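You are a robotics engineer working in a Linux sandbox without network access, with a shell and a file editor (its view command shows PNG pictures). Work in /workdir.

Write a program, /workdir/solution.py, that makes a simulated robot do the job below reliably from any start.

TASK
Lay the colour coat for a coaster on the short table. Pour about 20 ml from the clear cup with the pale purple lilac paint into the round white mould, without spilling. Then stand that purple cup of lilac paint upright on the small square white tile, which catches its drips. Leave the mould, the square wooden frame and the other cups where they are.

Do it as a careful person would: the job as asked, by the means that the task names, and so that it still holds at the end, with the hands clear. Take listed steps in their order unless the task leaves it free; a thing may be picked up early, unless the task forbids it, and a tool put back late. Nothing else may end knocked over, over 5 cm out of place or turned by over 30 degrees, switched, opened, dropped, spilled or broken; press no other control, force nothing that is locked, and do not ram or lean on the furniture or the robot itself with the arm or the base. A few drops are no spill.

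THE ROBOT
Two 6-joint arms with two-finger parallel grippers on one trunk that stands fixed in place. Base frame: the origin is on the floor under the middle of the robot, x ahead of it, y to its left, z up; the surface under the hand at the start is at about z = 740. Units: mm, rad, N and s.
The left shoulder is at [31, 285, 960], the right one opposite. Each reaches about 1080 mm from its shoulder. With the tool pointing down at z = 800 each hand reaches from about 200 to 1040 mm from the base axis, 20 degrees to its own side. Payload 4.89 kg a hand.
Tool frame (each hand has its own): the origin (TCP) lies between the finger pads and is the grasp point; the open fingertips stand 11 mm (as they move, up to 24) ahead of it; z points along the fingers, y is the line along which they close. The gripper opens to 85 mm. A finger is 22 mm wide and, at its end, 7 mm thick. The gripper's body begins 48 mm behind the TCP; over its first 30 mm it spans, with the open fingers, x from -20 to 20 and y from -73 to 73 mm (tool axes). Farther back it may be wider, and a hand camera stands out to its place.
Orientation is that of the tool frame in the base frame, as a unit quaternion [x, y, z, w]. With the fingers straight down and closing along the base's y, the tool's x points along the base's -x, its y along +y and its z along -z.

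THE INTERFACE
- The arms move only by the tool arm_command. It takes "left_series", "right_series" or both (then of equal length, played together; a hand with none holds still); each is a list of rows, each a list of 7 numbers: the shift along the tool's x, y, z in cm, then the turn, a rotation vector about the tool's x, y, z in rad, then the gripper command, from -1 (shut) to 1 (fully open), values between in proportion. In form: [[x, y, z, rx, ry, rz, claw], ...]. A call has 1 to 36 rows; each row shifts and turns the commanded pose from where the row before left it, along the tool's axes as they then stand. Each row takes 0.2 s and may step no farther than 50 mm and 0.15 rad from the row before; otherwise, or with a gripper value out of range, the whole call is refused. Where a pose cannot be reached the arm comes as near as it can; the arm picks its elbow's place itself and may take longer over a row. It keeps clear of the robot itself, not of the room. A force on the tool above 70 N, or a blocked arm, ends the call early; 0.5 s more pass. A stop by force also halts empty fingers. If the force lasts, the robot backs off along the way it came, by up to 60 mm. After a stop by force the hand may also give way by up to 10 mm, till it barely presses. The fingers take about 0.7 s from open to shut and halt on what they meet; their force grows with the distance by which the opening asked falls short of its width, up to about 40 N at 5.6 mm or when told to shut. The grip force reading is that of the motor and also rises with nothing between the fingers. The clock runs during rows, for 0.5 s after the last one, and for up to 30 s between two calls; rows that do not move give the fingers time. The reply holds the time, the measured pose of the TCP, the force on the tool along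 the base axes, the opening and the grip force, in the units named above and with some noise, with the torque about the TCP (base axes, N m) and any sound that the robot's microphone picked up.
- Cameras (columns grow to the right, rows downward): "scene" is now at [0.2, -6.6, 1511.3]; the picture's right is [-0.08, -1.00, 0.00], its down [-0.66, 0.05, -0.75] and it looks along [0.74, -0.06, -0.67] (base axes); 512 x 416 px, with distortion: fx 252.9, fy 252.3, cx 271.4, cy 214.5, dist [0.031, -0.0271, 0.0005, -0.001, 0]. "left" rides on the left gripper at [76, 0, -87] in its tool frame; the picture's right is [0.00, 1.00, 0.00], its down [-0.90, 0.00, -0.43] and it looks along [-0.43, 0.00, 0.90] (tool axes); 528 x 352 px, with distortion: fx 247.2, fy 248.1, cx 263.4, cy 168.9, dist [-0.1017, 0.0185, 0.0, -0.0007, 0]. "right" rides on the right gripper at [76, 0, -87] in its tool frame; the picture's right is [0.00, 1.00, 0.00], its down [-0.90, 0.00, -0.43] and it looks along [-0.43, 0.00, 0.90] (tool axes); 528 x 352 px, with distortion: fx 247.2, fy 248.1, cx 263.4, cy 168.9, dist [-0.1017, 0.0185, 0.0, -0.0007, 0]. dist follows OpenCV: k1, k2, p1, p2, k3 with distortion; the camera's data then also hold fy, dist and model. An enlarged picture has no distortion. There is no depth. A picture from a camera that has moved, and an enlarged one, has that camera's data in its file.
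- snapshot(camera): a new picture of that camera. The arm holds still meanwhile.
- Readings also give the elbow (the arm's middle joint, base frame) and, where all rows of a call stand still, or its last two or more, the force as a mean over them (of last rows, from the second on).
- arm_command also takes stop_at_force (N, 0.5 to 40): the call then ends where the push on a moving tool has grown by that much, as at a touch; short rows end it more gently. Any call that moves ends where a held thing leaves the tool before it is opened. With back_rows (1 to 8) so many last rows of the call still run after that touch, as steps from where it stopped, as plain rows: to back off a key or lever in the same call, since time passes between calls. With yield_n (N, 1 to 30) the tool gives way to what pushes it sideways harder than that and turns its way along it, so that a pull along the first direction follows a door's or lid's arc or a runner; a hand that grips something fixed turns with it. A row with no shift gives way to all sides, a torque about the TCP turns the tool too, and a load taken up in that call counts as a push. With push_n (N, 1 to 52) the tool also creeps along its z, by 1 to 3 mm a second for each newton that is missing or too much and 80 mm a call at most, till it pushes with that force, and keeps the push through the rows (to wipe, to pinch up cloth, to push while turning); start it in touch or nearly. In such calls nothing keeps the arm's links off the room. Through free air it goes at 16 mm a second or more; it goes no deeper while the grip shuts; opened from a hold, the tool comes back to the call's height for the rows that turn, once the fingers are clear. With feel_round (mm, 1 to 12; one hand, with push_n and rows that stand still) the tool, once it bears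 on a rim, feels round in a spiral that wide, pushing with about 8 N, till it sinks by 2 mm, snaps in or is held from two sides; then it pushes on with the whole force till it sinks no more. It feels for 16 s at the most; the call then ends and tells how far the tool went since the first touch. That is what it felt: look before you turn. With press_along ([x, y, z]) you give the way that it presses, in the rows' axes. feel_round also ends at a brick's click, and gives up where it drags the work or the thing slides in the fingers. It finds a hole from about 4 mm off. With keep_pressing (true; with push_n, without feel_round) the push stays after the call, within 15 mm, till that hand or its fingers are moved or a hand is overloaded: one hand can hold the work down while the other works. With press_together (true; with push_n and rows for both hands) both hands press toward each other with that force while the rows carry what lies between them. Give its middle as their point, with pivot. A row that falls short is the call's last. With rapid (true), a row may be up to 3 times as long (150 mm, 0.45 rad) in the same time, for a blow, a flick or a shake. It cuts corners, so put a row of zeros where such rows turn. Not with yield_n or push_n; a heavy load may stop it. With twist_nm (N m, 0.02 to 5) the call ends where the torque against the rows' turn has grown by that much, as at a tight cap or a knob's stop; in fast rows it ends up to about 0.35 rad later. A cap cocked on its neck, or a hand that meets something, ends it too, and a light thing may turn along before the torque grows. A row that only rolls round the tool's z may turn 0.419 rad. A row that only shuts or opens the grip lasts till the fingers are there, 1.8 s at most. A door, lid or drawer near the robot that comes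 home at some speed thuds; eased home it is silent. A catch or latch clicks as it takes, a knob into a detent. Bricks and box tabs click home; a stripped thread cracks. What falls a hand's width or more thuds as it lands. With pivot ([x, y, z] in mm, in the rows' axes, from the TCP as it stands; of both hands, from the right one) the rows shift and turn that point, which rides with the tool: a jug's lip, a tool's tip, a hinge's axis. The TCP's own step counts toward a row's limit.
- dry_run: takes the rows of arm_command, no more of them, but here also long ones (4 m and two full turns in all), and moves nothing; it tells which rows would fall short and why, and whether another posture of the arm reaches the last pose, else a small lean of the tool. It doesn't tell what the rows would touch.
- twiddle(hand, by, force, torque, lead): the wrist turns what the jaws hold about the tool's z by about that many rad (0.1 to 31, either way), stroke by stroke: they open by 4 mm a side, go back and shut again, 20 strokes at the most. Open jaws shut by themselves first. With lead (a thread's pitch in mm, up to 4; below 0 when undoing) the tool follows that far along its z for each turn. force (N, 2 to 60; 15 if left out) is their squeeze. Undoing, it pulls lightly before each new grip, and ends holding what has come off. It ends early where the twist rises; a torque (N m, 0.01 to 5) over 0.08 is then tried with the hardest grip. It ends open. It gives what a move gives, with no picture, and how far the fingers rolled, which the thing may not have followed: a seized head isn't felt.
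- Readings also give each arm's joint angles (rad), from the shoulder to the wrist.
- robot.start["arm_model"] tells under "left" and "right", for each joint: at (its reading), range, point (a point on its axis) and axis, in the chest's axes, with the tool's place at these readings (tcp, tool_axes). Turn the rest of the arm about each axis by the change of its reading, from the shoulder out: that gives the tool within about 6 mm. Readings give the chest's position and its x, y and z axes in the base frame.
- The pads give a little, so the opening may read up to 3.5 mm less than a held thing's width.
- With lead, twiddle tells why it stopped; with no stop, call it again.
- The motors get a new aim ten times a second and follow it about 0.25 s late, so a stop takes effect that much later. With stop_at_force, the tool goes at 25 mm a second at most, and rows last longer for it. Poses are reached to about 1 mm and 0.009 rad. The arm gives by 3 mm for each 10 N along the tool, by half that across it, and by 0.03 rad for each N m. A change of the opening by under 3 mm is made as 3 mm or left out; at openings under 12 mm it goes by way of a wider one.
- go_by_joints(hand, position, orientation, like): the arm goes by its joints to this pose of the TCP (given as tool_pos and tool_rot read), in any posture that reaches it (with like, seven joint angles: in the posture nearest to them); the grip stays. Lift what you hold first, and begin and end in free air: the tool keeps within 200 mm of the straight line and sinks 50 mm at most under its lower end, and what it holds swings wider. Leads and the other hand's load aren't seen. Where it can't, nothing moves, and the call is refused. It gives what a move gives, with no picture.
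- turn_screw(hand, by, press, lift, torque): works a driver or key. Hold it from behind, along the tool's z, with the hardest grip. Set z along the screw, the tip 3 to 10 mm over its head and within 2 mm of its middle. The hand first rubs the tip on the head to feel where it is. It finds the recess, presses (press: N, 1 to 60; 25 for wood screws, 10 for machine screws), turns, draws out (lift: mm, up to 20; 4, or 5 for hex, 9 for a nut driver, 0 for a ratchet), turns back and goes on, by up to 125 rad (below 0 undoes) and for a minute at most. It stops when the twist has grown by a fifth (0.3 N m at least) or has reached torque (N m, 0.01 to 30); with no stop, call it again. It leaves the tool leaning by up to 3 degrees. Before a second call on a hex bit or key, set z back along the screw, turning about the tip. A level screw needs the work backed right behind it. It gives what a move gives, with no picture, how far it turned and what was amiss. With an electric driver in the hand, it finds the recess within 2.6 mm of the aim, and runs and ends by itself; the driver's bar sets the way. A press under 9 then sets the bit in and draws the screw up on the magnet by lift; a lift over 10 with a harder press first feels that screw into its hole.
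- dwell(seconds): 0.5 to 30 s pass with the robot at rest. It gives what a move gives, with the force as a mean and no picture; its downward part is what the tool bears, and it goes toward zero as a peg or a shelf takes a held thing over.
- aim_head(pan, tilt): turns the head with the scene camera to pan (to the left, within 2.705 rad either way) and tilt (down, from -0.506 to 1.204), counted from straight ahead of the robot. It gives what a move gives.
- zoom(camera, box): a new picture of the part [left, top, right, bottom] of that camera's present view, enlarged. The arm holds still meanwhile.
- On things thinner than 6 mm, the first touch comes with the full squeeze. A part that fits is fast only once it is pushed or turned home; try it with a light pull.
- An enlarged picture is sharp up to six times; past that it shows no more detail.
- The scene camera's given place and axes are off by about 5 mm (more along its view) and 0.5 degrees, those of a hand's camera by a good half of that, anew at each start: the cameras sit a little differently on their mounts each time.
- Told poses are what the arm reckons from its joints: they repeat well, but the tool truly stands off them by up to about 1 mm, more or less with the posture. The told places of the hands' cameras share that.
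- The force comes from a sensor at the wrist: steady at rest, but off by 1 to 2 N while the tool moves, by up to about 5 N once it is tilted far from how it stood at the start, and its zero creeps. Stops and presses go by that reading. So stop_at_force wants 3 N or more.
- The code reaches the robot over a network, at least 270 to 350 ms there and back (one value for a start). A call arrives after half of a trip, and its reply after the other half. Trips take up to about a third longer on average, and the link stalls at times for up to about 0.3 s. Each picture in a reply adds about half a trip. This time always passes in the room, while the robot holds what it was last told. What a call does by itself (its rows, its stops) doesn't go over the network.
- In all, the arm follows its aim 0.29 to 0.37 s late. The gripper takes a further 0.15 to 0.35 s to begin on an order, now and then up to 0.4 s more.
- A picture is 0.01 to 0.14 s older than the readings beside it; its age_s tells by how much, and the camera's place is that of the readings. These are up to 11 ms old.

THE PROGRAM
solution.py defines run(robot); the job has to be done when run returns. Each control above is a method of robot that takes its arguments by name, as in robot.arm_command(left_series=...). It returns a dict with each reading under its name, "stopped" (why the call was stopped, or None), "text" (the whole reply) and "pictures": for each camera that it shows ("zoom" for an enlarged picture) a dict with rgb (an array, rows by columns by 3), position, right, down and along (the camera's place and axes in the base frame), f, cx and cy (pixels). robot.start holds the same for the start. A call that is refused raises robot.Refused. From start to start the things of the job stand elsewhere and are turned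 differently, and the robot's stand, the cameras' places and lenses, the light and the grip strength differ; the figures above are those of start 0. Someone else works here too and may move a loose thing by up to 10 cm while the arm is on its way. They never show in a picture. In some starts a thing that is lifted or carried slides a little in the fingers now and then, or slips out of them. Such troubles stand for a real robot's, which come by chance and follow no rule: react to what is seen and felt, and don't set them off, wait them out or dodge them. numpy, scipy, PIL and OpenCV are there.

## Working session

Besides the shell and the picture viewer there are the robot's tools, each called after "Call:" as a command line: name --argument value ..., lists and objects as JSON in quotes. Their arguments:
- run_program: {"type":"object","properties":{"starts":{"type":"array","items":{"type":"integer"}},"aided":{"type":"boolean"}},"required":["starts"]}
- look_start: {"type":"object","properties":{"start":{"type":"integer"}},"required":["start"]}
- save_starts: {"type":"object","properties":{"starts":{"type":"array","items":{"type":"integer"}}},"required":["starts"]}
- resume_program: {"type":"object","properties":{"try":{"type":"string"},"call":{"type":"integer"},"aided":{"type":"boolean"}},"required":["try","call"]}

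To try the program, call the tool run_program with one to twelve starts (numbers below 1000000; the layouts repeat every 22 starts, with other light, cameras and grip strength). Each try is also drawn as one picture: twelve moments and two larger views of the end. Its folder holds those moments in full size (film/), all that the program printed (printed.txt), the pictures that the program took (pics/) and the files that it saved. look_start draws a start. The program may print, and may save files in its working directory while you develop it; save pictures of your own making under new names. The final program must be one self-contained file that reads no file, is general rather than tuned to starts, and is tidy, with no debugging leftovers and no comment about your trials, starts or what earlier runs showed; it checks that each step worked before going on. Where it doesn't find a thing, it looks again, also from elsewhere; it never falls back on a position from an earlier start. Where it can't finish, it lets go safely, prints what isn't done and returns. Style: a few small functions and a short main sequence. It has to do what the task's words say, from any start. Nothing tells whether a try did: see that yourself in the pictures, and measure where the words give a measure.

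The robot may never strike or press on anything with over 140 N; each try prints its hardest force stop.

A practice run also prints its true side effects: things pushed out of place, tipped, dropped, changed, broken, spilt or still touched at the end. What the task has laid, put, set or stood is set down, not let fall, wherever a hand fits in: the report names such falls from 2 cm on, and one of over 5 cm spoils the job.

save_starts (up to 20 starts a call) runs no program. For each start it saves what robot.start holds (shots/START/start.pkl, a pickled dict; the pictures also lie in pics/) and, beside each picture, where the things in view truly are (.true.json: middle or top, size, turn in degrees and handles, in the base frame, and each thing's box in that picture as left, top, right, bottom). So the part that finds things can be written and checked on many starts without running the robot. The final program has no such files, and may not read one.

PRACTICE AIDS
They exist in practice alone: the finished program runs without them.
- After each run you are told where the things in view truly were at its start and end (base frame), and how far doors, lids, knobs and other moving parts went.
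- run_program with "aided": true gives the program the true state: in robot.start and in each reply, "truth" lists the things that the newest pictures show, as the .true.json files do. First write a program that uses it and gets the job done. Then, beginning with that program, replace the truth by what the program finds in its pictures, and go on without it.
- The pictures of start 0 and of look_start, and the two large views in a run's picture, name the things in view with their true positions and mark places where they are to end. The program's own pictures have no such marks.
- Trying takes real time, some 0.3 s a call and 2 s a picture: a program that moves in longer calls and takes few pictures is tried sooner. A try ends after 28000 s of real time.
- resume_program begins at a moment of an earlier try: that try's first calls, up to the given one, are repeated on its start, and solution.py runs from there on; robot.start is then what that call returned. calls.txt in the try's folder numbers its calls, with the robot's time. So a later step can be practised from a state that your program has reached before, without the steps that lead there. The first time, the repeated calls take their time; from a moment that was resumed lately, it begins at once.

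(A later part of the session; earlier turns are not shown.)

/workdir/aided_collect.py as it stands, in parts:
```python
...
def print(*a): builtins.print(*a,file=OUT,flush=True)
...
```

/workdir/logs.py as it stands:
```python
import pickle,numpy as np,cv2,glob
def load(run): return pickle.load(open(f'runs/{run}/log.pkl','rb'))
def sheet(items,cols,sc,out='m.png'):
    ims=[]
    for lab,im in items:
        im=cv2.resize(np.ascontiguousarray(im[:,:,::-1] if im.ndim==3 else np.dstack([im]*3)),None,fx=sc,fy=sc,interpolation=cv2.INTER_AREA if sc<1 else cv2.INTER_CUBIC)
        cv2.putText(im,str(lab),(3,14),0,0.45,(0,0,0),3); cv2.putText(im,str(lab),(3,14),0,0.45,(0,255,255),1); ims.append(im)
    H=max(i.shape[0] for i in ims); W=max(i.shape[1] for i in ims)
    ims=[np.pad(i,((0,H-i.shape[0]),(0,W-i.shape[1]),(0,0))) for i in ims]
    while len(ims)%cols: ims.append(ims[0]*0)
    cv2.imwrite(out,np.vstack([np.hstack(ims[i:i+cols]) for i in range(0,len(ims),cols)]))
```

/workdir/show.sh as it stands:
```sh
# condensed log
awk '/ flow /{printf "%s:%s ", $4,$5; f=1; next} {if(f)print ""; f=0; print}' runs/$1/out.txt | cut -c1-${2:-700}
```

```bash
cd /workdir/runs/010_start20 && ls | head -100 | tr '\n' ' '; python3 -c "
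import cv2,numpy as np
ims=[cv2.imread(f'held{n:03d}.jpg') for n in (19,28,80,133,174)]
cv2.imwrite('/workdir/m.png',np.vstack(ims[1:]))
print(ims[0].shape)
"; cd /workdir; python3 -c "
from logs import *
d=load('010_start20')
for g in d['grip']: print(g[0],round(g[1]),g[5],g[6],end=' | ')
print()
for e in d['log']:
    t=[t for t in e['truth'] if t['name']=='paint cup']
    if t: print(e['n'],t[0]['centre'],t[0]['tilt'],end=' | ')
print(t)
"
```

```text
calls.txt film film.png held019.jpg held028.jpg held080.jpg held133.jpg held174.jpg held180.jpg log.pkl out.txt pics printed.txt puddle081.jpg puddle084.jpg puddle086.jpg puddle088.jpg puddle090.jpg puddle092.jpg puddle094.jpg puddle096.jpg puddle098.jpg puddle100.jpg puddle102.jpg puddle104.jpg puddle106.jpg puddle108.jpg puddle110.jpg puddle112.jpg puddle114.jpg puddle116.jpg puddle118.jpg puddle120.jpg puddle122.jpg puddle124.jpg puddle134.jpg puddle137.jpg puddle139.jpg puddle141.jpg puddle143.jpg puddle145.jpg puddle147.jpg puddle149.jpg puddle151.jpg puddle153.jpg puddle155.jpg puddle157.jpg puddle159.jpg puddle161.jpg puddle163.jpg puddle165.jpg puddle175.jpg solution.py (350, 1056, 3)
1 3 85.2 0.0 | 2 5 85.2 0.1 | 6 16 85.2 0.1 | 9 20 85.2 0.0 | 12 23 85.2 0.1 | 15 27 63.2 0.1 | 16 28 61.2 3.0 | 17 31 60.4 12.2 | 20 35 60.0 10.5 | 21 39 60.0 11.5 | 24 46 60.0 10.5 | 30 55 60.0 11.1 | 31 62 60.8 13.8 | 33 64 60.8 13.6 | 35 66 60.8 13.8 | 37 68 60.8 13.4 | 39 69 60.8 13.3 | 41 71 60.8 13.1 | 43 73 60.8 12.7 | 45 74 60.8 12.5 | 47 76 60.8 13.3 | 49 78 60.8 12.9 | 51 80 60.8 12.7 | 53 82 60.8 13.3 | 55 83 60.8 12.9 | 57 85 60.8 13.5 | 59 87 60.8 13.4 | 61 88 60.8 13.1 | 63 90 60.8 13.0 | 65 92 60.8 13.3 | 67 94 60.8 12.9 | 69 96 60.8 13.4 | 71 97 60.8 13.0 | 72 103 60.8 13.1 | 73 108 60.8 13.3 | 76 112 60.8 13.5 | 82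 122 60.8 12.4 | 83 128 60.8 12.9 | 85 130 60.8 13.2 | 87 131 60.8 13.2 | 89 133 60.8 12.4 | 91 135 60.8 12.6 | 93 136 60.8 13.0 | 95 138 60.8 12.8 | 97 140 60.8 13.0 | 99 142 60.8 12.9 | 101 144 60.8 12.8 | 103 145 60.8 12.8 | 105 147 60.8 12.7 | 107 149 60.8 12.7 | 109 151 60.8 12.8 | 111 153 60.8 12.6 | 113 154 60.8 12.4 | 115 156 60.8 12.8 | 117 158 60.8 12.2 | 119 160 60.8 12.1 | 121 161 60.8 12.6 | 123 163 60.8 12.4 | 125 169 60.8 12.7 | 126 175 60.0 7.5 | 129 178 59.6 7.7 | 135 188 59.6 7.9 | 136 194 59.6 8.1 | 138 196 59.6 8.0 | 140 198 59.6 7.3 | 142 199 59.6 7.1 | 144 201 59.6 7.5 | 146 203 59.6 7.1 | 148 205 59.6 8.1 | 150 206 59.6 7.0 | 152 208 59.6 7.5 | 154 210 59.6 7.9 | 156 212 59.6 7.8 | 158 214 59.6 7.6 | 160 215 59.6 7.5 | 162 217 59.6 7.6 | 164 219 59.6 7.7 | 166 225 59.6 7.8 | 167 230 59.2 6.6 | 170 234 59.2 6.6 | 176 243 59.2 6.0 | 177 249 59.2 6.5 | 178 251 59.2 6.2 | 183 257 58.9 6.3 | 184 259 58.9 6.2 | 185 262 59.2 6.1 | 186 264 85.2 0.0 | 187 266 85.2 0.0 | 190 271 85.2 0.0 | 191 276 85.2 0.1 | 
4 [738.0, -173.0, 783.0] 0 | 5 [738.0, -173.0, 783.0] 0 | 7 [738.0, -173.0, 783.0] 0 | 8 [738.0, -173.0, 783.0] 0 | 10 [738.0, -173.0, 783.0] 0 | 11 [738.0, -173.0, 783.0] 0 | 13 [738.0, -173.0, 783.0] 0 | 14 [738.0, -173.0, 783.0] 0 | 18 [738.0, -170.0, 783.0] 1 | 19 [738.0, -170.0, 783.0] 1 | 22 [738.0, -18.0, 855.0] 4 | 23 [738.0, -18.0, 855.0] 4 | 25 [738.0, -18.0, 855.0] 4 | 26 [738.0, -18.0, 855.0] 4 | 27 [738.0, -18.0, 855.0] 4 | 28 [738.0, -18.0, 855.0] 4 | 29 [738.0, -18.0, 855.0] 4 | 32 [797.0, -19.0, 817.0] 55 | 34 [796.0, -18.0, 816.0] 56 | 36 [797.0, -19.0, 816.0] 57 | 38 [797.0, -18.0, 815.0] 57 | 40 [796.0, -19.0, 815.0] 58 | 42 [796.0, -18.0, 814.0] 59 | 44 [796.0, -19.0, 814.0] 59 | 46 [795.0, -19.0, 812.0] 60 | 48 [797.0, -17.0, 814.0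] 61 | 50 [796.0, -18.0, 813.0] 62 | 52 [796.0, -18.0, 814.0] 62 | 54 [796.0, -18.0, 815.0] 64 | 56 [795.0, -18.0, 815.0] 64 | 58 [795.0, -17.0, 816.0] 65 | 60 [795.0, -17.0, 817.0] 66 | 62 [795.0, -17.0, 817.0] 66 | 64 [795.0, -17.0, 818.0] 68 | 66 [794.0, -16.0, 818.0] 68 | 68 [794.0, -16.0, 818.0] 69 | 70 [794.0, -15.0, 820.0] 70 | 74 [755.0, -7.0, 858.0] 16 | 75 [755.0, -7.0, 858.0] 16 | 77 [755.0, -7.0, 858.0] 16 | 78 [755.0, -7.0, 858.0] 16 | 79 [755.0, -7.0, 858.0] 16 | 80 [755.0, -7.0, 858.0] 16 | 81 [755.0, -7.0, 858.0] 16 | 84 [795.0, -29.0, 823.0] 65 | 86 [795.0, -28.0, 822.0] 66 | 88 [796.0, -30.0, 822.0] 66 | 90 [797.0, -29.0, 820.0] 67 | 92 [798.0, -30.0, 820.0] 68 | 94 [799.0, -30.0, 820.0] 69 | 96 [800.0, -30.0, 819.0] 69 | 98 [800.0, -30.0, 819.0] 71 | 100 [802.0, -32.0, 821.0] 71 | 102 [800.0, -27.0, 821.0] 72 | 104 [798.0, -26.0, 821.0] 72 | 106 [798.0, -25.0, 822.0] 73 | 108 [797.0, -22.0, 822.0] 73 | 110 [796.0, -22.0, 822.0] 73 | 112 [795.0, -21.0, 822.0] 73 | 114 [795.0, -21.0, 822.0] 74 | 116 [796.0, -20.0, 824.0] 75 | 118 [796.0, -20.0, 825.0] 76 | 120 [796.0, -20.0, 824.0] 76 | 122 [795.0, -19.0, 826.0] 77 | 124 [796.0, -19.0, 825.0] 77 | 127 [745.0, -11.0, 857.0] 7 | 128 [745.0, -11.0, 857.0] 7 | 130 [745.0, -11.0, 857.0] 7 | 131 [745.0, -11.0, 857.0] 7 | 132 [745.0, -11.0, 857.0] 7 | 133 [745.0, -11.0, 857.0] 7 | 134 [745.0, -11.0, 857.0] 7 | 137 [793.0, -27.0, 819.0] 73 | 139 [793.0, -27.0, 819.0] 73 | 141 [793.0, -27.0, 820.0] 73 | 143 [793.0, -27.0, 820.0] 74 | 145 [792.0, -27.0, 820.0] 74 | 147 [793.0, -27.0, 821.0] 75 | 149 [792.0, -26.0, 821.0] 75 | 151 [792.0, -26.0, 822.0] 76 | 153 [792.0, -26.0, 822.0] 76 | 155 [792.0, -26.0, 823.0] 77 | 157 [792.0, -25.0, 823.0] 77 | 159 [792.0, -26.0, 823.0] 78 | 161 [791.0, -25.0, 823.0] 78 | 163 [791.0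, -25.0, 824.0] 78 | 165 [791.0, -26.0, 824.0] 79 | 168 [744.0, -11.0, 857.0] 7 | 169 [744.0, -11.0, 857.0] 7 | 171 [744.0, -11.0, 857.0] 7 | 172 [744.0, -11.0, 857.0] 7 | 173 [744.0, -11.0, 857.0] 7 | 174 [744.0, -11.0, 857.0] 7 | 175 [744.0, -11.0, 857.0] 7 | 179 [986.0, -46.0, 833.0] 6 | 180 [986.0, -46.0, 832.0] 6 | 181 [986.0, -46.0, 832.0] 6 | 182 [986.0, -46.0, 832.0] 6 | 188 [1035.0, -28.0, 790.0] 0 | 189 [1035.0, -28.0, 790.0] 0 | [{'name': 'paint cup', 'centre': [1035.0, -28.0, 790.0], 'size': [66.0, 63.0, 85.0], 'yaw': 169.0, 'tilt': 0, 'foot_top_z': [747.0, 832.0]}, {'name': 'paint cup', 'centre': [958.0, -155.0, 783.0], 'size': [66.0, 63.0, 85.0], 'yaw': -163.0, 'tilt': 0, 'foot_top_z': [740.0, 825.0]}, {'name': 'paint cup', 'centre': [933.0, -226.0, 783.0], 'size': [66.0, 63.0, 85.0], 'yaw': -38.0, 'tilt': 0, 'foot_top_z': [740.0, 825.0]}, {'name': 'paint cup', 'centre': [1002.0, -222.0, 783.0], 'size': [66.0, 63.0, 85.0], 'yaw': 14.0, 'tilt': 0, 'foot_top_z': [740.0, 825.0]}, {'name': 'paint cup', 'centre': [863.0, -239.0, 783.0], 'size': [66.0, 63.0, 85.0], 'yaw': -141.0, 'tilt': 0, 'foot_top_z': [740.0, 825.0]}, {'name': 'paint cup', 'centre': [956.0, -296.0, 783.0], 'size': [66.0, 63.0, 85.0], 'yaw': -105.0, 'tilt': 0, 'foot_top_z': [740.0, 825.0]}, {'name': 'paint cup', 'centre': [842.0, -313.0, 783.0], 'size': [66.0, 63.0, 85.0], 'yaw': -25.0, 'tilt': 0, 'foot_top_z': [740.0, 825.0]}, {'name': 'paint cup', 'centre': [838.0, -381.0, 783.0], 'size': [66.0, 63.0, 85.0], 'yaw': 9.0, 'tilt': 0, 'foot_top_z': [740.0, 825.0]}, {'name': 'paint cup', 'centre': [1000.0, -398.0, 783.0], 'size': [66.0, 63.0, 85.0], 'yaw': 135.0, 'tilt': 0, 'foot_top_z': [740.0, 825.0]}, {'name': 'paint cup', 'centre': [913.0, -402.0, 783.0], 'size': [66.0, 63.0, 85.0], 'yaw': 83.0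, 'tilt': 0, 'foot_top_z': [740.0, 825.0]}]
```

View /workdir/m.png

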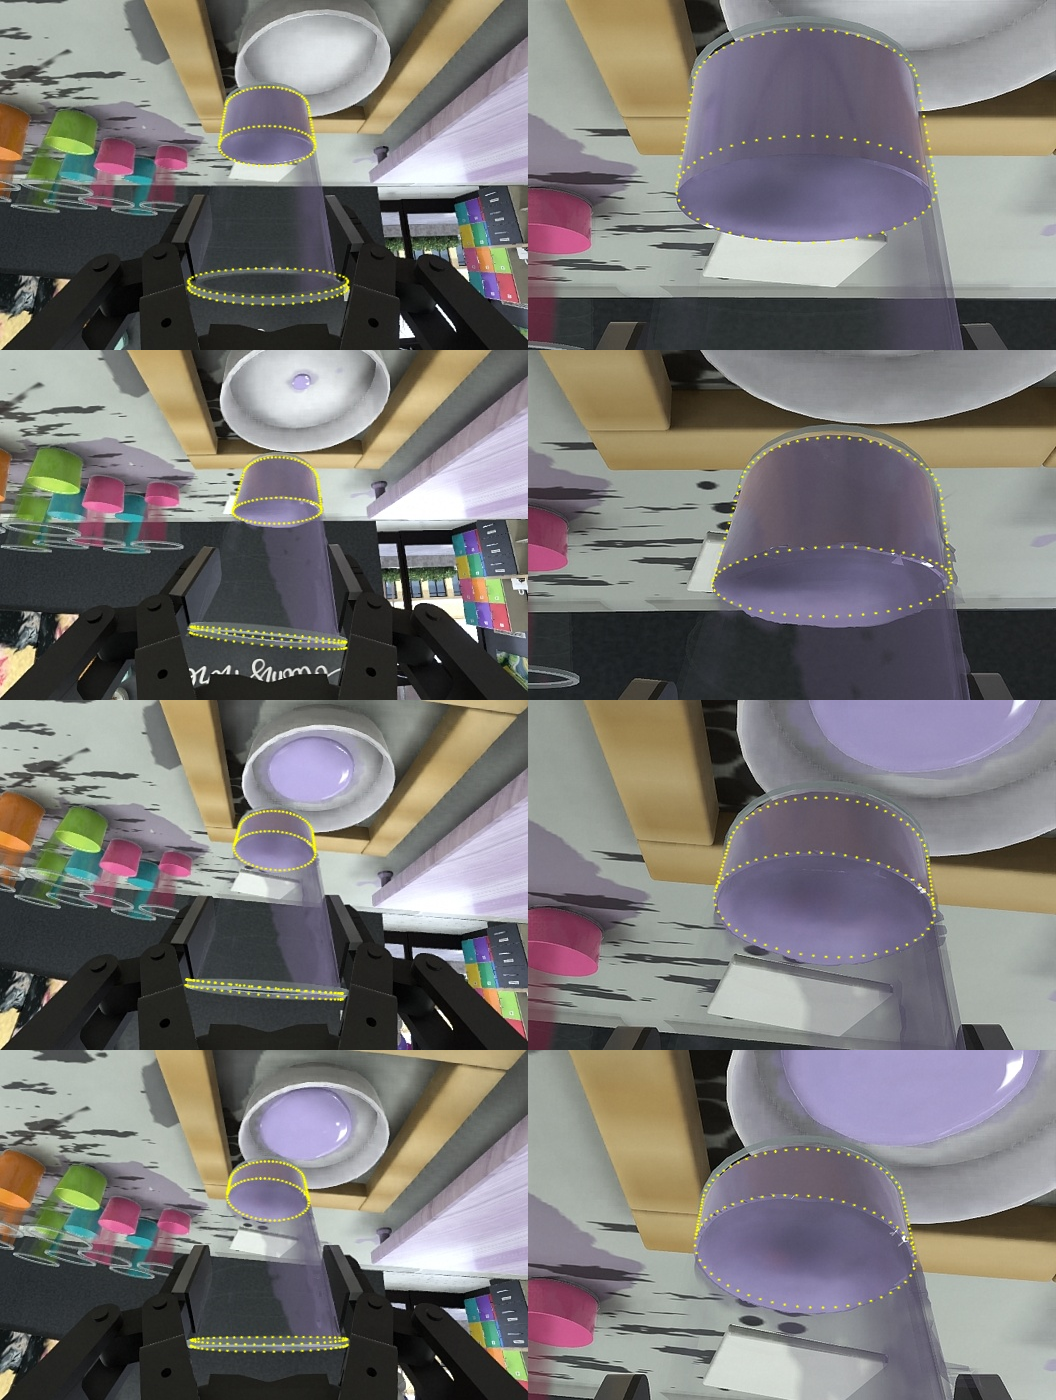

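Call:
run_program --starts '[22,23,24,25,27,31,36,37,38,39,40,41]' --aided true

```text
start 22: the program ran to its end; ended at 155 s after 102 calls; force stops 0; side effects: none; picture: runs/011_start22/film.png
truly, at the start (base frame, mm): paint cup middle [730.0, -301.0, 783.0], turned -71.0 degrees; coaster mold middle [770.0, 15.0, 752.0], turned -90.0 degrees; ceramic tile middle [1028.0, -24.0, 743.0], turned -130.0 degrees; paint cup middle [838.0, -381.0, 783.0], turned 9.0 degrees; paint cup middle [842.0, -313.0, 783.0], turned -25.0 degrees; painting on push pins middle [800.0, -586.0, 764.0], turned -90.0 degrees; unpinned stretcher frame middle [770.0, 15.0, 749.0], turned -90.0 degrees; paint cup middle [864.0, -239.0, 783.0], turned -141.0 degrees; paint cup middle [913.0, -402.0, 783.0], turned 83.0 degrees; painting on push pins middle [818.0, 284.0, 764.0], turned -90.0 degrees
truly, at the end (base frame, mm): paint cup middle [1025.0, -25.0, 790.0], turned -50.0 degrees; coaster mold middle [770.0, 15.0, 752.0], turned -90.0 degrees; ceramic tile middle [1028.0, -24.0, 743.0], turned -131.0 degrees; painting on push pins middle [800.0, -586.0, 764.0], turned -90.0 degrees; paint cup middle [838.0, -381.0, 783.0], turned 9.0 degrees; painting on push pins middle [818.0, 284.0, 764.0], turned -90.0 degrees; paint cup middle [842.0, -313.0, 783.0], turned -25.0 degrees
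Poured about 18.8 ml; the cup stands on the tile.
-0.2/0.0 17.9/19.7

start 23: the program ran to its end; ended at 162 s after 106 calls; force stops 0; side effects: none; picture: runs/011_start23/film.png
truly, at the start (base frame, mm): paint cup middle [780.0, -85.0, 783.0], turned 2.0 degrees; coaster mold middle [770.0, 65.0, 752.0], turned -90.0 degrees; ceramic tile middle [1016.0, 60.0, 743.0], turned -115.0 degrees; paint cup middle [838.0, -331.0, 783.0], turned 9.0 degrees; paint cup middle [842.0, -263.0, 783.0], turned -25.0 degrees; painting on push pins middle [818.0, 334.0, 764.0], turned -90.0 degrees; paint cup middle [863.0, -189.0, 783.0], turned -141.0 degrees; painting on push pins middle [799.0, -536.0, 764.0], turned -90.0 degrees; paint cup middle [913.0, -352.0, 783.0], turned 83.0 degrees; unpinned stretcher frame middle [770.0, 65.0, 749.0], turned -90.0 degrees; paint cup middle [933.0, -176.0, 783.0], turned -38.0 degrees; paint cup middle [956.0, -246.0, 783.0], turned -105.0 degrees
truly, at the end (base frame, mm): paint cup middle [1013.0, 60.0, 790.0], turned 6.0 degrees; coaster mold middle [770.0, 65.0, 752.0], turned -90.0 degrees; ceramic tile middle [1016.0, 60.0, 743.0], turned -115.0 degrees; painting on push pins middle [799.0, -536.0, 764.0], turned -90.0 degrees; painting on push pins middle [818.0, 334.0, 764.0], turned -90.0 degrees; paint cup middle [838.0, -331.0, 783.0], turned 9.0 degrees; paint cup middle [842.0, -263.0, 783.0], turned -25.0 degrees
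Poured about 20.0 ml; the cup stands on the tile.
-0.0/0.0 19.4/20.6

start 24: the program ran to its end; ended at 167 s after 106 calls; force stops 0; side effects: none; picture: runs/011_start24/film.png
truly, at the start (base frame, mm): paint cup middle [795.0, -84.0, 783.0], turned -35.0 degrees; coaster mold middle [820.0, 115.0, 752.0], turned -90.0 degrees; ceramic tile middle [1024.0, 128.0, 743.0], turned 161.0 degrees; painting on push pins middle [868.0, 383.0, 764.0], turned -90.0 degrees; paint cup middle [892.0, -213.0, 783.0], turned -25.0 degrees; paint cup middle [888.0, -281.0, 783.0], turned 9.0 degrees; paint cup middle [914.0, -139.0, 783.0], turned -141.0 degrees; unpinned stretcher frame middle [820.0, 115.0, 749.0], turned -90.0 degrees; paint cup middle [963.0, -302.0, 783.0], turned 83.0 degrees; painting on push pins middle [849.0, -486.0, 764.0], turned -90.0 degrees
truly, at the end (base frame, mm): paint cup middle [1021.0, 128.0, 790.0], turned -30.0 degrees; coaster mold middle [820.0, 115.0, 752.0], turned -90.0 degrees; ceramic tile middle [1024.0, 128.0, 743.0], turned 161.0 degrees; painting on push pins middle [849.0, -486.0, 764.0], turned -90.0 degrees; painting on push pins middle [868.0, 383.0, 764.0], turned -90.0 degrees
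Poured about 19.0 ml; the cup stands on the tile.
0.9/0.0 18.6/19.5

start 25: the program ran to its end; ended at 161 s after 100 calls; force stops 0; side effects: none; picture: runs/011_start25/film.png
truly, at the start (base frame, mm): paint cup middle [693.0, -125.0, 783.0], turned 129.0 degrees; coaster mold middle [770.0, 65.0, 752.0], turned -90.0 degrees; ceramic tile middle [1038.0, 19.0, 743.0], turned -147.0 degrees; painting on push pins middle [818.0, 334.0, 764.0], turned -90.0 degrees; unpinned stretcher frame middle [770.0, 65.0, 749.0], turned -90.0 degrees; paint cup middle [842.0, -263.0, 783.0], turned -25.0 degrees; paint cup middle [864.0, -189.0, 783.0], turned -141.0 degrees
truly, at the end (base frame, mm): paint cup middle [1036.0, 20.0, 790.0], turned 122.0 degrees; coaster mold middle [770.0, 65.0, 752.0], turned -90.0 degrees; ceramic tile middle [1038.0, 19.0, 743.0], turned -147.0 degrees; painting on push pins middle [800.0, -536.0, 764.0], turned -90.0 degrees; painting on push pins middle [818.0, 334.0, 764.0], turned -90.0 degrees; paint cup middle [838.0, -331.0, 783.0], turned 9.0 degrees; paint cup middle [842.0, -263.0, 783.0], turned -25.0 degrees
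Poured about 19.0 ml; the cup stands on the tile.
0.3/0.0 18.2/19.7

start 27: the program ran to its end; ended at 175 s after 112 calls; force stops 0; side effects: none; picture: runs/011_start27/film.png
truly, at the start (base frame, mm): paint cup middle [668.0, -153.0, 783.0], turned -86.0 degrees; coaster mold middle [770.0, 65.0, 752.0], turned -90.0 degrees; ceramic tile middle [974.0, 82.0, 743.0], turned -36.0 degrees; paint cup middle [842.0, -263.0, 783.0], turned -25.0 degrees; paint cup middle [863.0, -189.0, 783.0], turned -141.0 degrees; paint cup middle [838.0, -331.0, 783.0], turned 9.0 degrees; unpinned stretcher frame middle [770.0, 65.0, 749.0], turned -90.0 degrees; painting on push pins middle [818.0, 334.0, 764.0], turned -90.0 degrees; paint cup middle [933.0, -176.0, 783.0], turned -38.0 degrees; paint cup middle [913.0, -352.0, 783.0], turned 83.0 degrees; paint cup middle [956.0, -246.0, 783.0], turned -105.0 degrees; paint cup middle [958.0, -105.0, 783.0], turned -163.0 degrees; paint cup middle [1002.0, -172.0, 783.0], turned 14.0 degrees; painting on push pins middle [799.0, -536.0, 764.0], turned -90.0 degrees; paint cup middle [1000.0, -348.0, 783.0], turned 135.0 degrees
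truly, at the end (base frame, mm): paint cup middle [971.0, 82.0, 790.0], turned -65.0 degrees; coaster mold middle [770.0, 65.0, 752.0], turned -90.0 degrees; ceramic tile middle [974.0, 82.0, 743.0], turned -36.0 degrees; painting on push pins middle [799.0, -536.0, 764.0], turned -90.0 degrees; painting on push pins middle [818.0, 334.0, 764.0], turned -90.0 degrees; paint cup middle [838.0, -331.0, 783.0], turned 9.0 degrees; paint cup middle [842.0, -263.0, 783.0], turned -25.0 degrees
Poured about 21.7 ml; the cup stands on the tile.
0.3/0.0 24.0/19.5

start 31: the program ran to its end; ended at 163 s after 100 calls; force stops 0; side effects: none; picture: runs/011_start31/film.png
truly, at the start (base frame, mm): paint cup middle [766.0, -151.0, 783.0], turned -106.0 degrees; coaster mold middle [770.0, 15.0, 752.0], turned -90.0 degrees; ceramic tile middle [1040.0, -49.0, 743.0], turned -92.0 degrees; paint cup middle [842.0, -313.0, 783.0], turned -25.0 degrees; painting on push pins middle [818.0, 284.0, 764.0], turned -90.0 degrees; paint cup middle [863.0, -239.0, 783.0], turned -141.0 degrees; paint cup middle [838.0, -381.0, 783.0], turned 9.0 degrees; unpinned stretcher frame middle [770.0, 15.0, 749.0], turned -90.0 degrees
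truly, at the end (base frame, mm): paint cup middle [1036.0, -49.0, 790.0], turned -98.0 degrees; coaster mold middle [770.0, 15.0, 752.0], turned -90.0 degrees; ceramic tile middle [1040.0, -49.0, 743.0], turned -92.0 degrees; painting on push pins middle [799.0, -586.0, 764.0], turned -90.0 degrees; paint cup middle [838.0, -381.0, 783.0], turned 9.0 degrees; painting on push pins middle [818.0, 284.0, 764.0], turned -90.0 degrees; paint cup middle [842.0, -313.0, 783.0], turned -25.0 degrees
Poured about 23.5 ml; the cup stands on the tile.
0.2/0.0 26.6/20.4

start 36: the program ran to its end; ended at 157 s after 100 calls; force stops 0; side effects: none; picture: runs/011_start36/film.png
truly, at the start (base frame, mm): paint cup middle [640.0, -192.0, 783.0], turned 173.0 degrees; coaster mold middle [770.0, 65.0, 752.0], turned -90.0 degrees; ceramic tile middle [998.0, 97.0, 743.0], turned -50.0 degrees; painting on push pins middle [818.0, 334.0, 764.0], turned -90.0 degrees; paint cup middle [842.0, -263.0, 783.0], turned -25.0 degrees; paint cup middle [838.0, -331.0, 783.0], turned 9.0 degrees; paint cup middle [863.0, -189.0, 783.0], turned -141.0 degrees; unpinned stretcher frame middle [770.0, 65.0, 749.0], turned -90.0 degrees; paint cup middle [913.0, -352.0, 783.0], turned 83.0 degrees; paint cup middle [933.0, -176.0, 783.0], turned -38.0 degrees; paint cup middle [956.0, -246.0, 783.0], turned -105.0 degrees
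truly, at the end (base frame, mm): paint cup middle [994.0, 96.0, 790.0], turned -153.0 degrees; coaster mold middle [770.0, 65.0, 752.0], turned -90.0 degrees; ceramic tile middle [998.0, 97.0, 743.0], turned -50.0 degrees; painting on push pins middle [799.0, -536.0, 764.0], turned -90.0 degrees; painting on push pins middle [818.0, 334.0, 764.0], turned -90.0 degrees; paint cup middle [838.0, -331.0, 783.0], turned 9.0 degrees; paint cup middle [842.0, -263.0, 783.0], turned -25.0 degrees
Poured about 18.4 ml; the cup stands on the tile.
-0.4/0.0 17.8/19.0

start 37: the program ran to its end; ended at 163 s after 99 calls; force stops 0; side effects: none; picture: runs/011_start37/film.png
truly, at the start (base frame, mm): paint cup middle [729.0, -127.0, 783.0], turned 156.0 degrees; coaster mold middle [770.0, 65.0, 752.0], turned -90.0 degrees; ceramic tile middle [1009.0, 38.0, 743.0], turned 179.0 degrees; paint cup middle [842.0, -263.0, 783.0], turned -25.0 degrees; paint cup middle [838.0, -331.0, 783.0], turned 9.0 degrees; paint cup middle [863.0, -189.0, 783.0], turned -141.0 degrees; painting on push pins middle [818.0, 334.0, 764.0], turned -90.0 degrees; paint cup middle [933.0, -176.0, 783.0], turned -38.0 degrees; paint cup middle [913.0, -352.0, 783.0], turned 83.0 degrees; paint cup middle [956.0, -246.0, 783.0], turned -105.0 degrees; unpinned stretcher frame middle [770.0, 65.0, 749.0], turned -90.0 degrees; paint cup middle [958.0, -105.0, 783.0], turned -163.0 degrees; painting on push pins middle [799.0, -536.0, 764.0], turned -90.0 degrees
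truly, at the end (base frame, mm): paint cup middle [1003.0, 38.0, 790.0], turned 172.0 degrees; coaster mold middle [770.0, 65.0, 752.0], turned -90.0 degrees; ceramic tile middle [1009.0, 38.0, 743.0], turned 179.0 degrees; painting on push pins middle [799.0, -536.0, 764.0], turned -90.0 degrees; painting on push pins middle [818.0, 334.0, 764.0], turned -90.0 degrees; paint cup middle [838.0, -331.0, 783.0], turned 9.0 degrees; paint cup middle [842.0, -263.0, 783.0], turned -25.0 degrees
Poured about 18.6 ml; the cup stands on the tile.
1.2/0.0 16.2/20.9

start 38: the program ran to its end; ended at 176 s after 113 calls; force stops 0; side effects: none; picture: runs/011_start38/film.png
truly, at the start (base frame, mm): paint cup middle [660.0, -178.0, 783.0], turned -130.0 degrees; coaster mold middle [770.0, 15.0, 752.0], turned -90.0 degrees; ceramic tile middle [995.0, 2.0, 743.0], turned 64.0 degrees; painting on push pins middle [818.0, 284.0, 764.0], turned -90.0 degrees; paint cup middle [838.0, -381.0, 783.0], turned 9.0 degrees; paint cup middle [842.0, -313.0, 783.0], turned -25.0 degrees; unpinned stretcher frame middle [770.0, 15.0, 749.0], turned -90.0 degrees; paint cup middle [864.0, -239.0, 783.0], turned -141.0 degrees; painting on push pins middle [800.0, -586.0, 764.0], turned -90.0 degrees; paint cup middle [913.0, -402.0, 783.0], turned 83.0 degrees; paint cup middle [933.0, -226.0, 783.0], turned -38.0 degrees; paint cup middle [956.0, -296.0, 783.0], turned -105.0 degrees
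truly, at the end (base frame, mm): paint cup middle [991.0, 3.0, 790.0], turned -108.0 degrees; coaster mold middle [770.0, 15.0, 752.0], turned -90.0 degrees; ceramic tile middle [995.0, 2.0, 743.0], turned 64.0 degrees; painting on push pins middle [800.0, -586.0, 764.0], turned -90.0 degrees; paint cup middle [838.0, -381.0, 783.0], turned 9.0 degrees; painting on push pins middle [818.0, 284.0, 764.0], turned -90.0 degrees; paint cup middle [842.0, -313.0, 783.0], turned -25.0 degrees
Poured about 19.0 ml; the cup stands on the tile.
0.1/0.0 18.6/19.4

start 39: the program ran to its end; ended at 291 s after 183 calls; force stops 0; side effects: none; picture: runs/011_start39/film.png
truly, at the start (base frame, mm): paint cup middle [721.0, -273.0, 783.0], turned 134.0 degrees; coaster mold middle [770.0, 15.0, 752.0], turned -90.0 degrees; ceramic tile middle [985.0, 48.0, 743.0], turned 0.0 degrees; paint cup middle [842.0, -313.0, 783.0], turned -25.0 degrees; paint cup middle [863.0, -239.0, 783.0], turned -141.0 degrees; paint cup middle [838.0, -381.0, 783.0], turned 9.0 degrees; painting on push pins middle [818.0, 284.0, 764.0], turned -90.0 degrees; unpinned stretcher frame middle [770.0, 15.0, 749.0], turned -90.0 degrees; paint cup middle [933.0, -226.0, 783.0], turned -38.0 degrees; paint cup middle [913.0, -402.0, 783.0], turned 83.0 degrees; paint cup middle [956.0, -296.0, 783.0], turned -105.0 degrees; paint cup middle [958.0, -155.0, 783.0], turned -163.0 degrees; painting on push pins middle [799.0, -586.0, 764.0], turned -90.0 degrees; paint cup middle [1002.0, -222.0, 783.0], turned 14.0 degrees
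truly, at the end (base frame, mm): paint cup middle [976.0, 49.0, 790.0], turned 105.0 degrees; coaster mold middle [770.0, 16.0, 752.0], turned -90.0 degrees; ceramic tile middle [985.0, 48.0, 743.0], turned 0.0 degrees; painting on push pins middle [799.0, -586.0, 764.0], turned -90.0 degrees; paint cup middle [838.0, -381.0, 783.0], turned 9.0 degrees; painting on push pins middle [818.0, 284.0, 764.0], turned -90.0 degrees; paint cup middle [842.0, -313.0, 783.0], turned -25.0 degrees
The cup has to be picked up again.
Poured about 23.2 ml; the cup stands on the tile.
1.8/0.0 -0.2/0.0 16.9/18.2 23.0/23.3

start 40: the program ran to its end; ended at 162 s after 102 calls; force stops 0; side effects: none; picture: runs/011_start40/film.png
truly, at the start (base frame, mm): paint cup middle [789.0, -247.0, 783.0], turned 45.0 degrees; coaster mold middle [820.0, 65.0, 752.0], turned -90.0 degrees; ceramic tile middle [1024.0, 76.0, 743.0], turned 84.0 degrees; paint cup middle [892.0, -263.0, 783.0], turned -25.0 degrees; paint cup middle [888.0, -331.0, 783.0], turned 9.0 degrees; paint cup middle [913.0, -189.0, 783.0], turned -141.0 degrees; unpinned stretcher frame middle [820.0, 65.0, 749.0], turned -90.0 degrees; painting on push pins middle [868.0, 333.0, 764.0], turned -90.0 degrees
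truly, at the end (base frame, mm): paint cup middle [1021.0, 75.0, 790.0], turned 68.0 degrees; coaster mold middle [820.0, 65.0, 752.0], turned -90.0 degrees; ceramic tile middle [1024.0, 76.0, 743.0], turned 84.0 degrees; painting on push pins middle [849.0, -536.0, 764.0], turned -90.0 degrees; painting on push pins middle [868.0, 333.0, 764.0], turned -90.0 degrees; paint cup middle [888.0, -331.0, 783.0], turned 9.0 degrees
Poured about 18.2 ml; the cup stands on the tile.
0.4/0.0 17.7/18.8

start 41: the program ran to its end; ended at 163 s after 108 calls; force stops 0; side effects: none; picture: runs/011_start41/film.png
truly, at the start (base frame, mm): paint cup middle [735.0, -206.0, 783.0], turned 64.0 degrees; coaster mold middle [770.0, 15.0, 752.0], turned -90.0 degrees; ceramic tile middle [952.0, -42.0, 743.0], turned -81.0 degrees; painting on push pins middle [818.0, 284.0, 764.0], turned -90.0 degrees; unpinned stretcher frame middle [770.0, 15.0, 749.0], turned -90.0 degrees; paint cup middle [842.0, -313.0, 783.0], turned -25.0 degrees; paint cup middle [863.0, -239.0, 783.0], turned -141.0 degrees; paint cup middle [838.0, -381.0, 783.0], turned 9.0 degrees
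truly, at the end (base frame, mm): paint cup middle [949.0, -42.0, 790.0], turned 79.0 degrees; coaster mold middle [770.0, 15.0, 752.0], turned -90.0 degrees; ceramic tile middle [952.0, -42.0, 743.0], turned -81.0 degrees; painting on push pins middle [799.0, -586.0, 764.0], turned -90.0 degrees; paint cup middle [838.0, -381.0, 783.0], turned 9.0 degrees; painting on push pins middle [818.0, 284.0, 764.0], turned -90.0 degrees; paint cup middle [842.0, -313.0, 783.0], turned -25.0 degrees
Poured about 18.1 ml; the cup stands on the tile.
0.4/0.0 17.4/18.8
```

```bash
cd /workdir && for r in 011_start39 011_start31 011_start27 011_start37; do echo == $r; sh show.sh $r 900 | grep -v "find mould\|find tile"; done
```

```text
== 011_start39
[5 7s] find cup [ 720.8 -255.5  748.8   25.9] q 0.69 2nd 0.27 true [721.0, -273.0, 783.0]
[8 20s] find cup [ 721.4 -273.6  740.3   26.6] q 0.77 2nd -0.00 true [721.0, -273.0, 783.0]
[11 23s] find cup [ 722.9 -274.1  739.0   27.2] q 0.80 2nd 0.00 true [721.0, -273.0, 783.0]
[14 26s] find cup [ 724.4 -274.9  737.6   29.0] q 0.73 2nd 0.00 true [721.0, -273.0, 783.0]
[18 32s] held [ 2.2 -0.3 -1.2] [ 0.4 -0.5] h 26.76 V 42.7 q 0.58 60.0 62.3 7.6 ([721.0, -273.0, 783.0], 0)
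[27 51s] held [ 6.8 -0.3 -1.0] [3.3 0.3] h 25.78 V 40.9 q 0.56 60.0 61.2 3.3 ([754.0, 52.0, 854.0], 3)
[28 51s] measure left 40.9 level 1.8 puddle 0.0
[29 60s] STOPPED stopped in row 18 (left hand): the held thing left the tool; the commanded pose is now the measured one
[40 82s] find cup [770.6  51.5 750.6  27.6] q 0.58 2nd 0.28 true [773.0, 38.0, 787.0]
[43 93s] find cup [771.9  38.5 745.7  26.5] q 0.69 2nd -0.00 true [773.0, 38.0, 787.0]
[46 96s] find cup [775.4  37.9 742.5  27.4] q 0.72 2nd 0.00 true [773.0, 38.0, 787.0]
[49 99s] find cup [772.8  38.4 745.7  26.1] q 0.67 2nd 0.00 true [773.0, 38.0, 787.0]
[54 107s] held [-3.3  1.0  3.0] [0.9 0.3] h 26.81 V 42.8 q 0.50 57.0 60.1 8.1 ([773.0, 39.0, 787.0], 0)
[63 120s] held [ 4.4  1.7 -1.4] [0.4 0.7] h 26.89 V 43.0 q 0.52 57.0 60.1 7.4 ([744.0, 53.0, 858.0], 1)
[64 120s] measure left 43.0 level -0.2 puddle 0.0
64.7:0.0(0,0) 65.5:0.0(0,0) 66.3:0.0(0,0) 67.1:0.0(0,0) 67.9:0.0(0,0) 68.7:0.0(0,0) 69.5:0.0(0,0) 70.3:1.0(-4,8) 71.1:2.2(-3,6) 71.9:3.8(-2,5) 71.9:5.7(-2,3) 71.9:6.7(-1,3) 72.7:8.1(-1,2) 73.5:9.4(-1,1) 74.3:10.9(-1,1) 74.3:12.6(-1,1) 74.3:13.9(-1,1) 75.1:14.8(-1,1) 75.9:16.5(-1,-1) 75.9:18.0(-1,-0) 75.9:18.7(-1,-0) 75.9:19.4(-1,-1) 
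[118 189s] held [ 5.0  0.3 -1.6] [-2.0  1.0] h 17.29 V 25.8 q 0.55 57.0 60.1 5.3 ([743.0, 40.0, 858.0], 3)
[119 189s] measure left 25.8 level 16.9 puddle 18.2
71.4:18.0(-1,1) 71.4:18.0(-1,1) 71.9:18.0(-1,1) 72.4:18.0(-1,1) 72.9:18.0(-1,1) 73.4:18.0(-1,1) 73.9:18.0(-1,1) 74.4:18.0(-1,1) 74.9:18.0(-1,1) 75.4:18.0(-1,1) 75.9:18.0(-1,1) 76.4:18.0(-1,1) 76.9:18.0(-1,1) 77.4:18.0(-1,1) 77.9:17.9(-1,1) 78.4:18.0(-1,1) 78.9:18.0(-1,1) 79.4:18.1(-1,1) 79.9:23.9(-1,1) 
[167 252s] held [ 8.9 -0.1 -1.1] [-7.0  0.7] h 13.65 V 19.7 q 0.49 57.0 60.1 4.7 ([747.0, 42.0, 859.0], 7)
[168 252s] measure left 19.7 level 23.0 puddle 23.3
[173 267s] held [ 8.8 -0.4 -1.3] [-7.1  0.6] h 14.03 V 20.4 q 0.53 57.0 60.1 5.6 ([938.0, 63.0, 837.0], 2)
[178 278s] down left [984.4  48.9 742.8] [983.7  48.9 747.0] False [-1.4, -1.9, 0.1]
[182 283s] find cup [984.1  49.5 741.1  15.3] q 0.71 2nd 0.00 true [976.0, 49.0, 790.0]
== 011_start31
[5 7s] find cup [ 754.2 -145.5  750.4   27.1] q 0.71 2nd 0.29 true [766.0, -151.0, 783.0]
[8 18s] find cup [ 766.9 -153.7  743.1   27.6] q 0.76 2nd 0.00 true [766.0, -151.0, 783.0]
[11 21s] find cup [ 767.0 -153.9  743.6   27.4] q 0.80 2nd 0.00 true [766.0, -151.0, 783.0]
[14 25s] find cup [ 766.5 -153.9  744.4   26.9] q 0.74 2nd 0.00 true [766.0, -151.0, 783.0]
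[16 30s] STOPPED stopped in row 4 (right hand): the held thing left the tool; the commanded pose is now the measured one
[19 33s] held [-1.3 -3.1  2.1] [ 1.0 -0.3] h 27.81 V 44.7 q 0.56 57.0 60.0 8.4 ([767.0, -154.0, 783.0], 0)
[28 48s] held [ 2.9 -3.4 -0.2] [ 1.0 -0.6] h 27.71 V 44.5 q 0.57 57.0 60.0 8.8 ([738.0, -2.0, 854.0], 1)
[29 48s] measure left 44.5 level 0.2 puddle 0.0
63.9:0.0(0,0) 64.7:0.0(0,0) 65.5:0.0(0,0) 66.3:0.0(0,0) 67.1:0.0(0,0) 67.9:0.6(3,-12) 68.7:1.7(4,-10) 69.5:2.8(1,-7) 70.3:4.0(2,-7) 71.1:5.7(1,-5) 71.1:7.1(0,-4) 71.9:8.1(-0,-3) 72.7:9.7(-1,-1) 72.7:11.3(-1,-0) 72.7:12.5(-1,1) 73.5:13.7(-1,0) 74.3:14.9(-1,0) 75.1:16.3(-1,1) 75.1:17.9(-1,1) 75.1:19.2(-1,1) 75.1:20.3(-1,1) 
[81 115s] held [ 5.5 -3.0  0.4] [ 0.4 -0.2] h 12.68 V 18.1 q 0.43 57.0 60.0 8.7 ([749.0, -10.0, 854.0], 1)
[82 115s] measure left 18.1 level 26.6 puddle 20.4
[88 134s] held [ 4.0 -3.7 -0.3] [ 0.4 -0.6] h 19.49 V 29.6 q 0.47 57.0 60.0 8.2 ([988.0, -55.0, 831.0], 1)
[94 149s] STOPPED stopped in row 8 (right hand): the force on the tool changed by as much as was asked; the commanded pose now lies on the row's line, as far along as the tool got
[94 149s] down right [1044.8  -51.2  747.7] [1044.4  -50.6  747.0] True [0.7, 1.1, 2.2]
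[98 154s] find cup [1043.2  -51.0  747.5   15.5] q 0.61 2nd 0.01 true [1036.0, -49.0, 790.0]
== 011_start27
[5 8s] find cup [ 658.3 -165.5  749.5   28.8] q 0.69 2nd 0.31 true [668.0, -153.0, 783.0]
[8 18s] find cup [ 667.9 -150.2  739.5   30.8] q 0.76 2nd 0.02 true [668.0, -153.0, 783.0]
[11 22s] find cup [ 668.5 -150.8  739.1   31.0] q 0.80 2nd 0.00 true [668.0, -153.0, 783.0]
[14 26s] find cup [ 666.3 -151.1  741.3   30.5] q 0.81 2nd 0.00 true [668.0, -153.0, 783.0]
[19 34s] held [0.7 1.8 1.9] [ 0.6 -0.1] h 30.11 V 49.1 q 0.60 57.0 61.1 9.8 ([668.0, -151.0, 783.0], 0)
[31 53s] held [ 3.5  2.0 -0.1] [0.5 0.1] h 29.95 V 48.7 q 0.57 57.0 61.1 9.7 ([749.0, 42.0, 854.0], 1)
[32 53s] measure left 48.7 level 0.3 puddle 0.0
62.2:0.0(0,0) 63.0:0.0(0,0) 63.8:0.0(0,0) 64.6:0.0(0,0) 65.4:0.0(0,0) 66.2:0.0(0,0) 67.0:0.1(0,-1) 67.8:1.0(5,-3) 68.6:1.5(4,-3) 69.4:3.4(3,-1) 69.4:5.4(3,-2) 69.4:6.7(3,-2) 70.2:7.7(2,-3) 71.0:9.3(1,-1) 71.0:10.3(1,-1) 71.8:11.7(1,-0) 72.6:13.5(1,0) 72.6:15.2(0,1) 72.6:15.6(0,1) 73.1:16.7(0,1) 73.1:17.8(0,2) 73.1:18.9(-0,2) 73.1:19.0(0,3) 73.6:19.3(-0,2) 
[90 126s] held [3.2 3.1 0.4] [ 0.1 -0.5] h 16.84 V 25.1 q 0.40 57.0 61.1 10.5 ([748.0, 41.0, 854.0], 1)
[91 126s] measure left 25.1 level 24.0 puddle 19.5
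[96 142s] held [ 4.0  2.1 -0.0] [0.2 0.2] h 17.33 V 25.9 q 0.45 57.0 61.1 9.7 ([927.0, 52.0, 832.0], 0)
[101 149s] held [4.5 2.8 0.0] [0.3 0.8] h 21.29 V 32.8 q 0.39 57.0 61.1 9.8 ([934.0, 65.0, 831.0], 0)
[106 160s] STOPPED stopped in row 8 (right hand): the force on the tool changed by as much as was asked; the commanded pose now lies on the row's line, as far along as the tool got
[106 160s] down right [973.2  84.4 747.7] [972.2  84.1 747.0] True [3.2, 0.2, -2.4]
[110 165s] find cup [971.7  84.4 747.5  17.8] q 0.60 2nd -0.00 true [971.0, 82.0, 790.0]
== 011_start37
[5 7s] find cup [ 718.5 -121.9  749.7   25.8] q 0.68 2nd 0.40 true [729.0, -127.0, 783.0]
[8 19s] find cup [ 716.4 -123.1  746.7   23.9] q 0.75 2nd 0.00 true [729.0, -127.0, 783.0]
[11 23s] find cup [ 719.1 -123.6  744.4   24.5] q 0.81 2nd 0.00 true [729.0, -127.0, 783.0]
[14 26s] find cup [ 718.8 -123.8  744.9   24.0] q 0.74 2nd 0.00 true [729.0, -127.0, 783.0]
[20 36s] held [ 2.0 -1.5  1.6] [ 1.0 -0.3] h 24.56 V 38.7 q 0.50 54.0 59.1 12.0 ([729.0, -128.0, 783.0], 0)
[29 53s] held [ 5.8 -1.7 -1.0] [ 2.9 -0.5] h 23.91 V 37.5 q 0.57 54.0 59.1 11.6 ([746.0, 95.0, 854.0], 1)
[30 53s] measure left 37.5 level 1.2 puddle 0.0
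66.2:0.0(0,0) 67.0:0.0(0,0) 67.8:0.0(0,0) 68.6:0.0(0,0) 69.4:0.2(-5,2) 70.2:1.8(-3,1) 70.2:3.8(-2,1) 70.2:4.6(-2,2) 71.0:5.6(-1,1) 71.8:7.2(-1,1) 71.8:8.7(-1,1) 72.6:9.9(-0,1) 73.4:11.3(0,1) 74.2:13.4(0,-0) 74.2:15.3(1,-1) 74.2:16.6(1,-1) 74.2:16.9(1,-1) 74.7:18.0(1,-1) 74.7:18.1(1,-1) 75.2:19.0(1,-1) 75.2:19.7(1,-1) 
[82 120s] held [ 7.9 -1.7  7.1] [ 4.3 -1.5] h 15.30 V 22.5 q 0.53 54.0 56.8 6.7 ([748.0, 91.0, 864.0], 1)
[83 120s] measure left 22.5 level 16.2 puddle 20.9
[88 137s] held [ 8.3 -1.7  7.1] [ 4.4 -1.6] h 15.61 V 23.0 q 0.52 54.0 56.8 6.2 ([972.0, 46.0, 832.0], 1)
[93 148s] STOPPED stopped in row 8 (left hand): the force on the tool changed by as much as was asked; the commanded pose now lies on the row's line, as far along as the tool got
[93 148s] down left [1001.0   37.4  746.5] [1000.8   37.2  747.0] True [-0.9, -0.7, -2.3]
[97 153s] find cup [998.7  38.1 746.7  15.7] q 0.76 2nd 0.01 true [1003.0, 38.0, 790.0]
```

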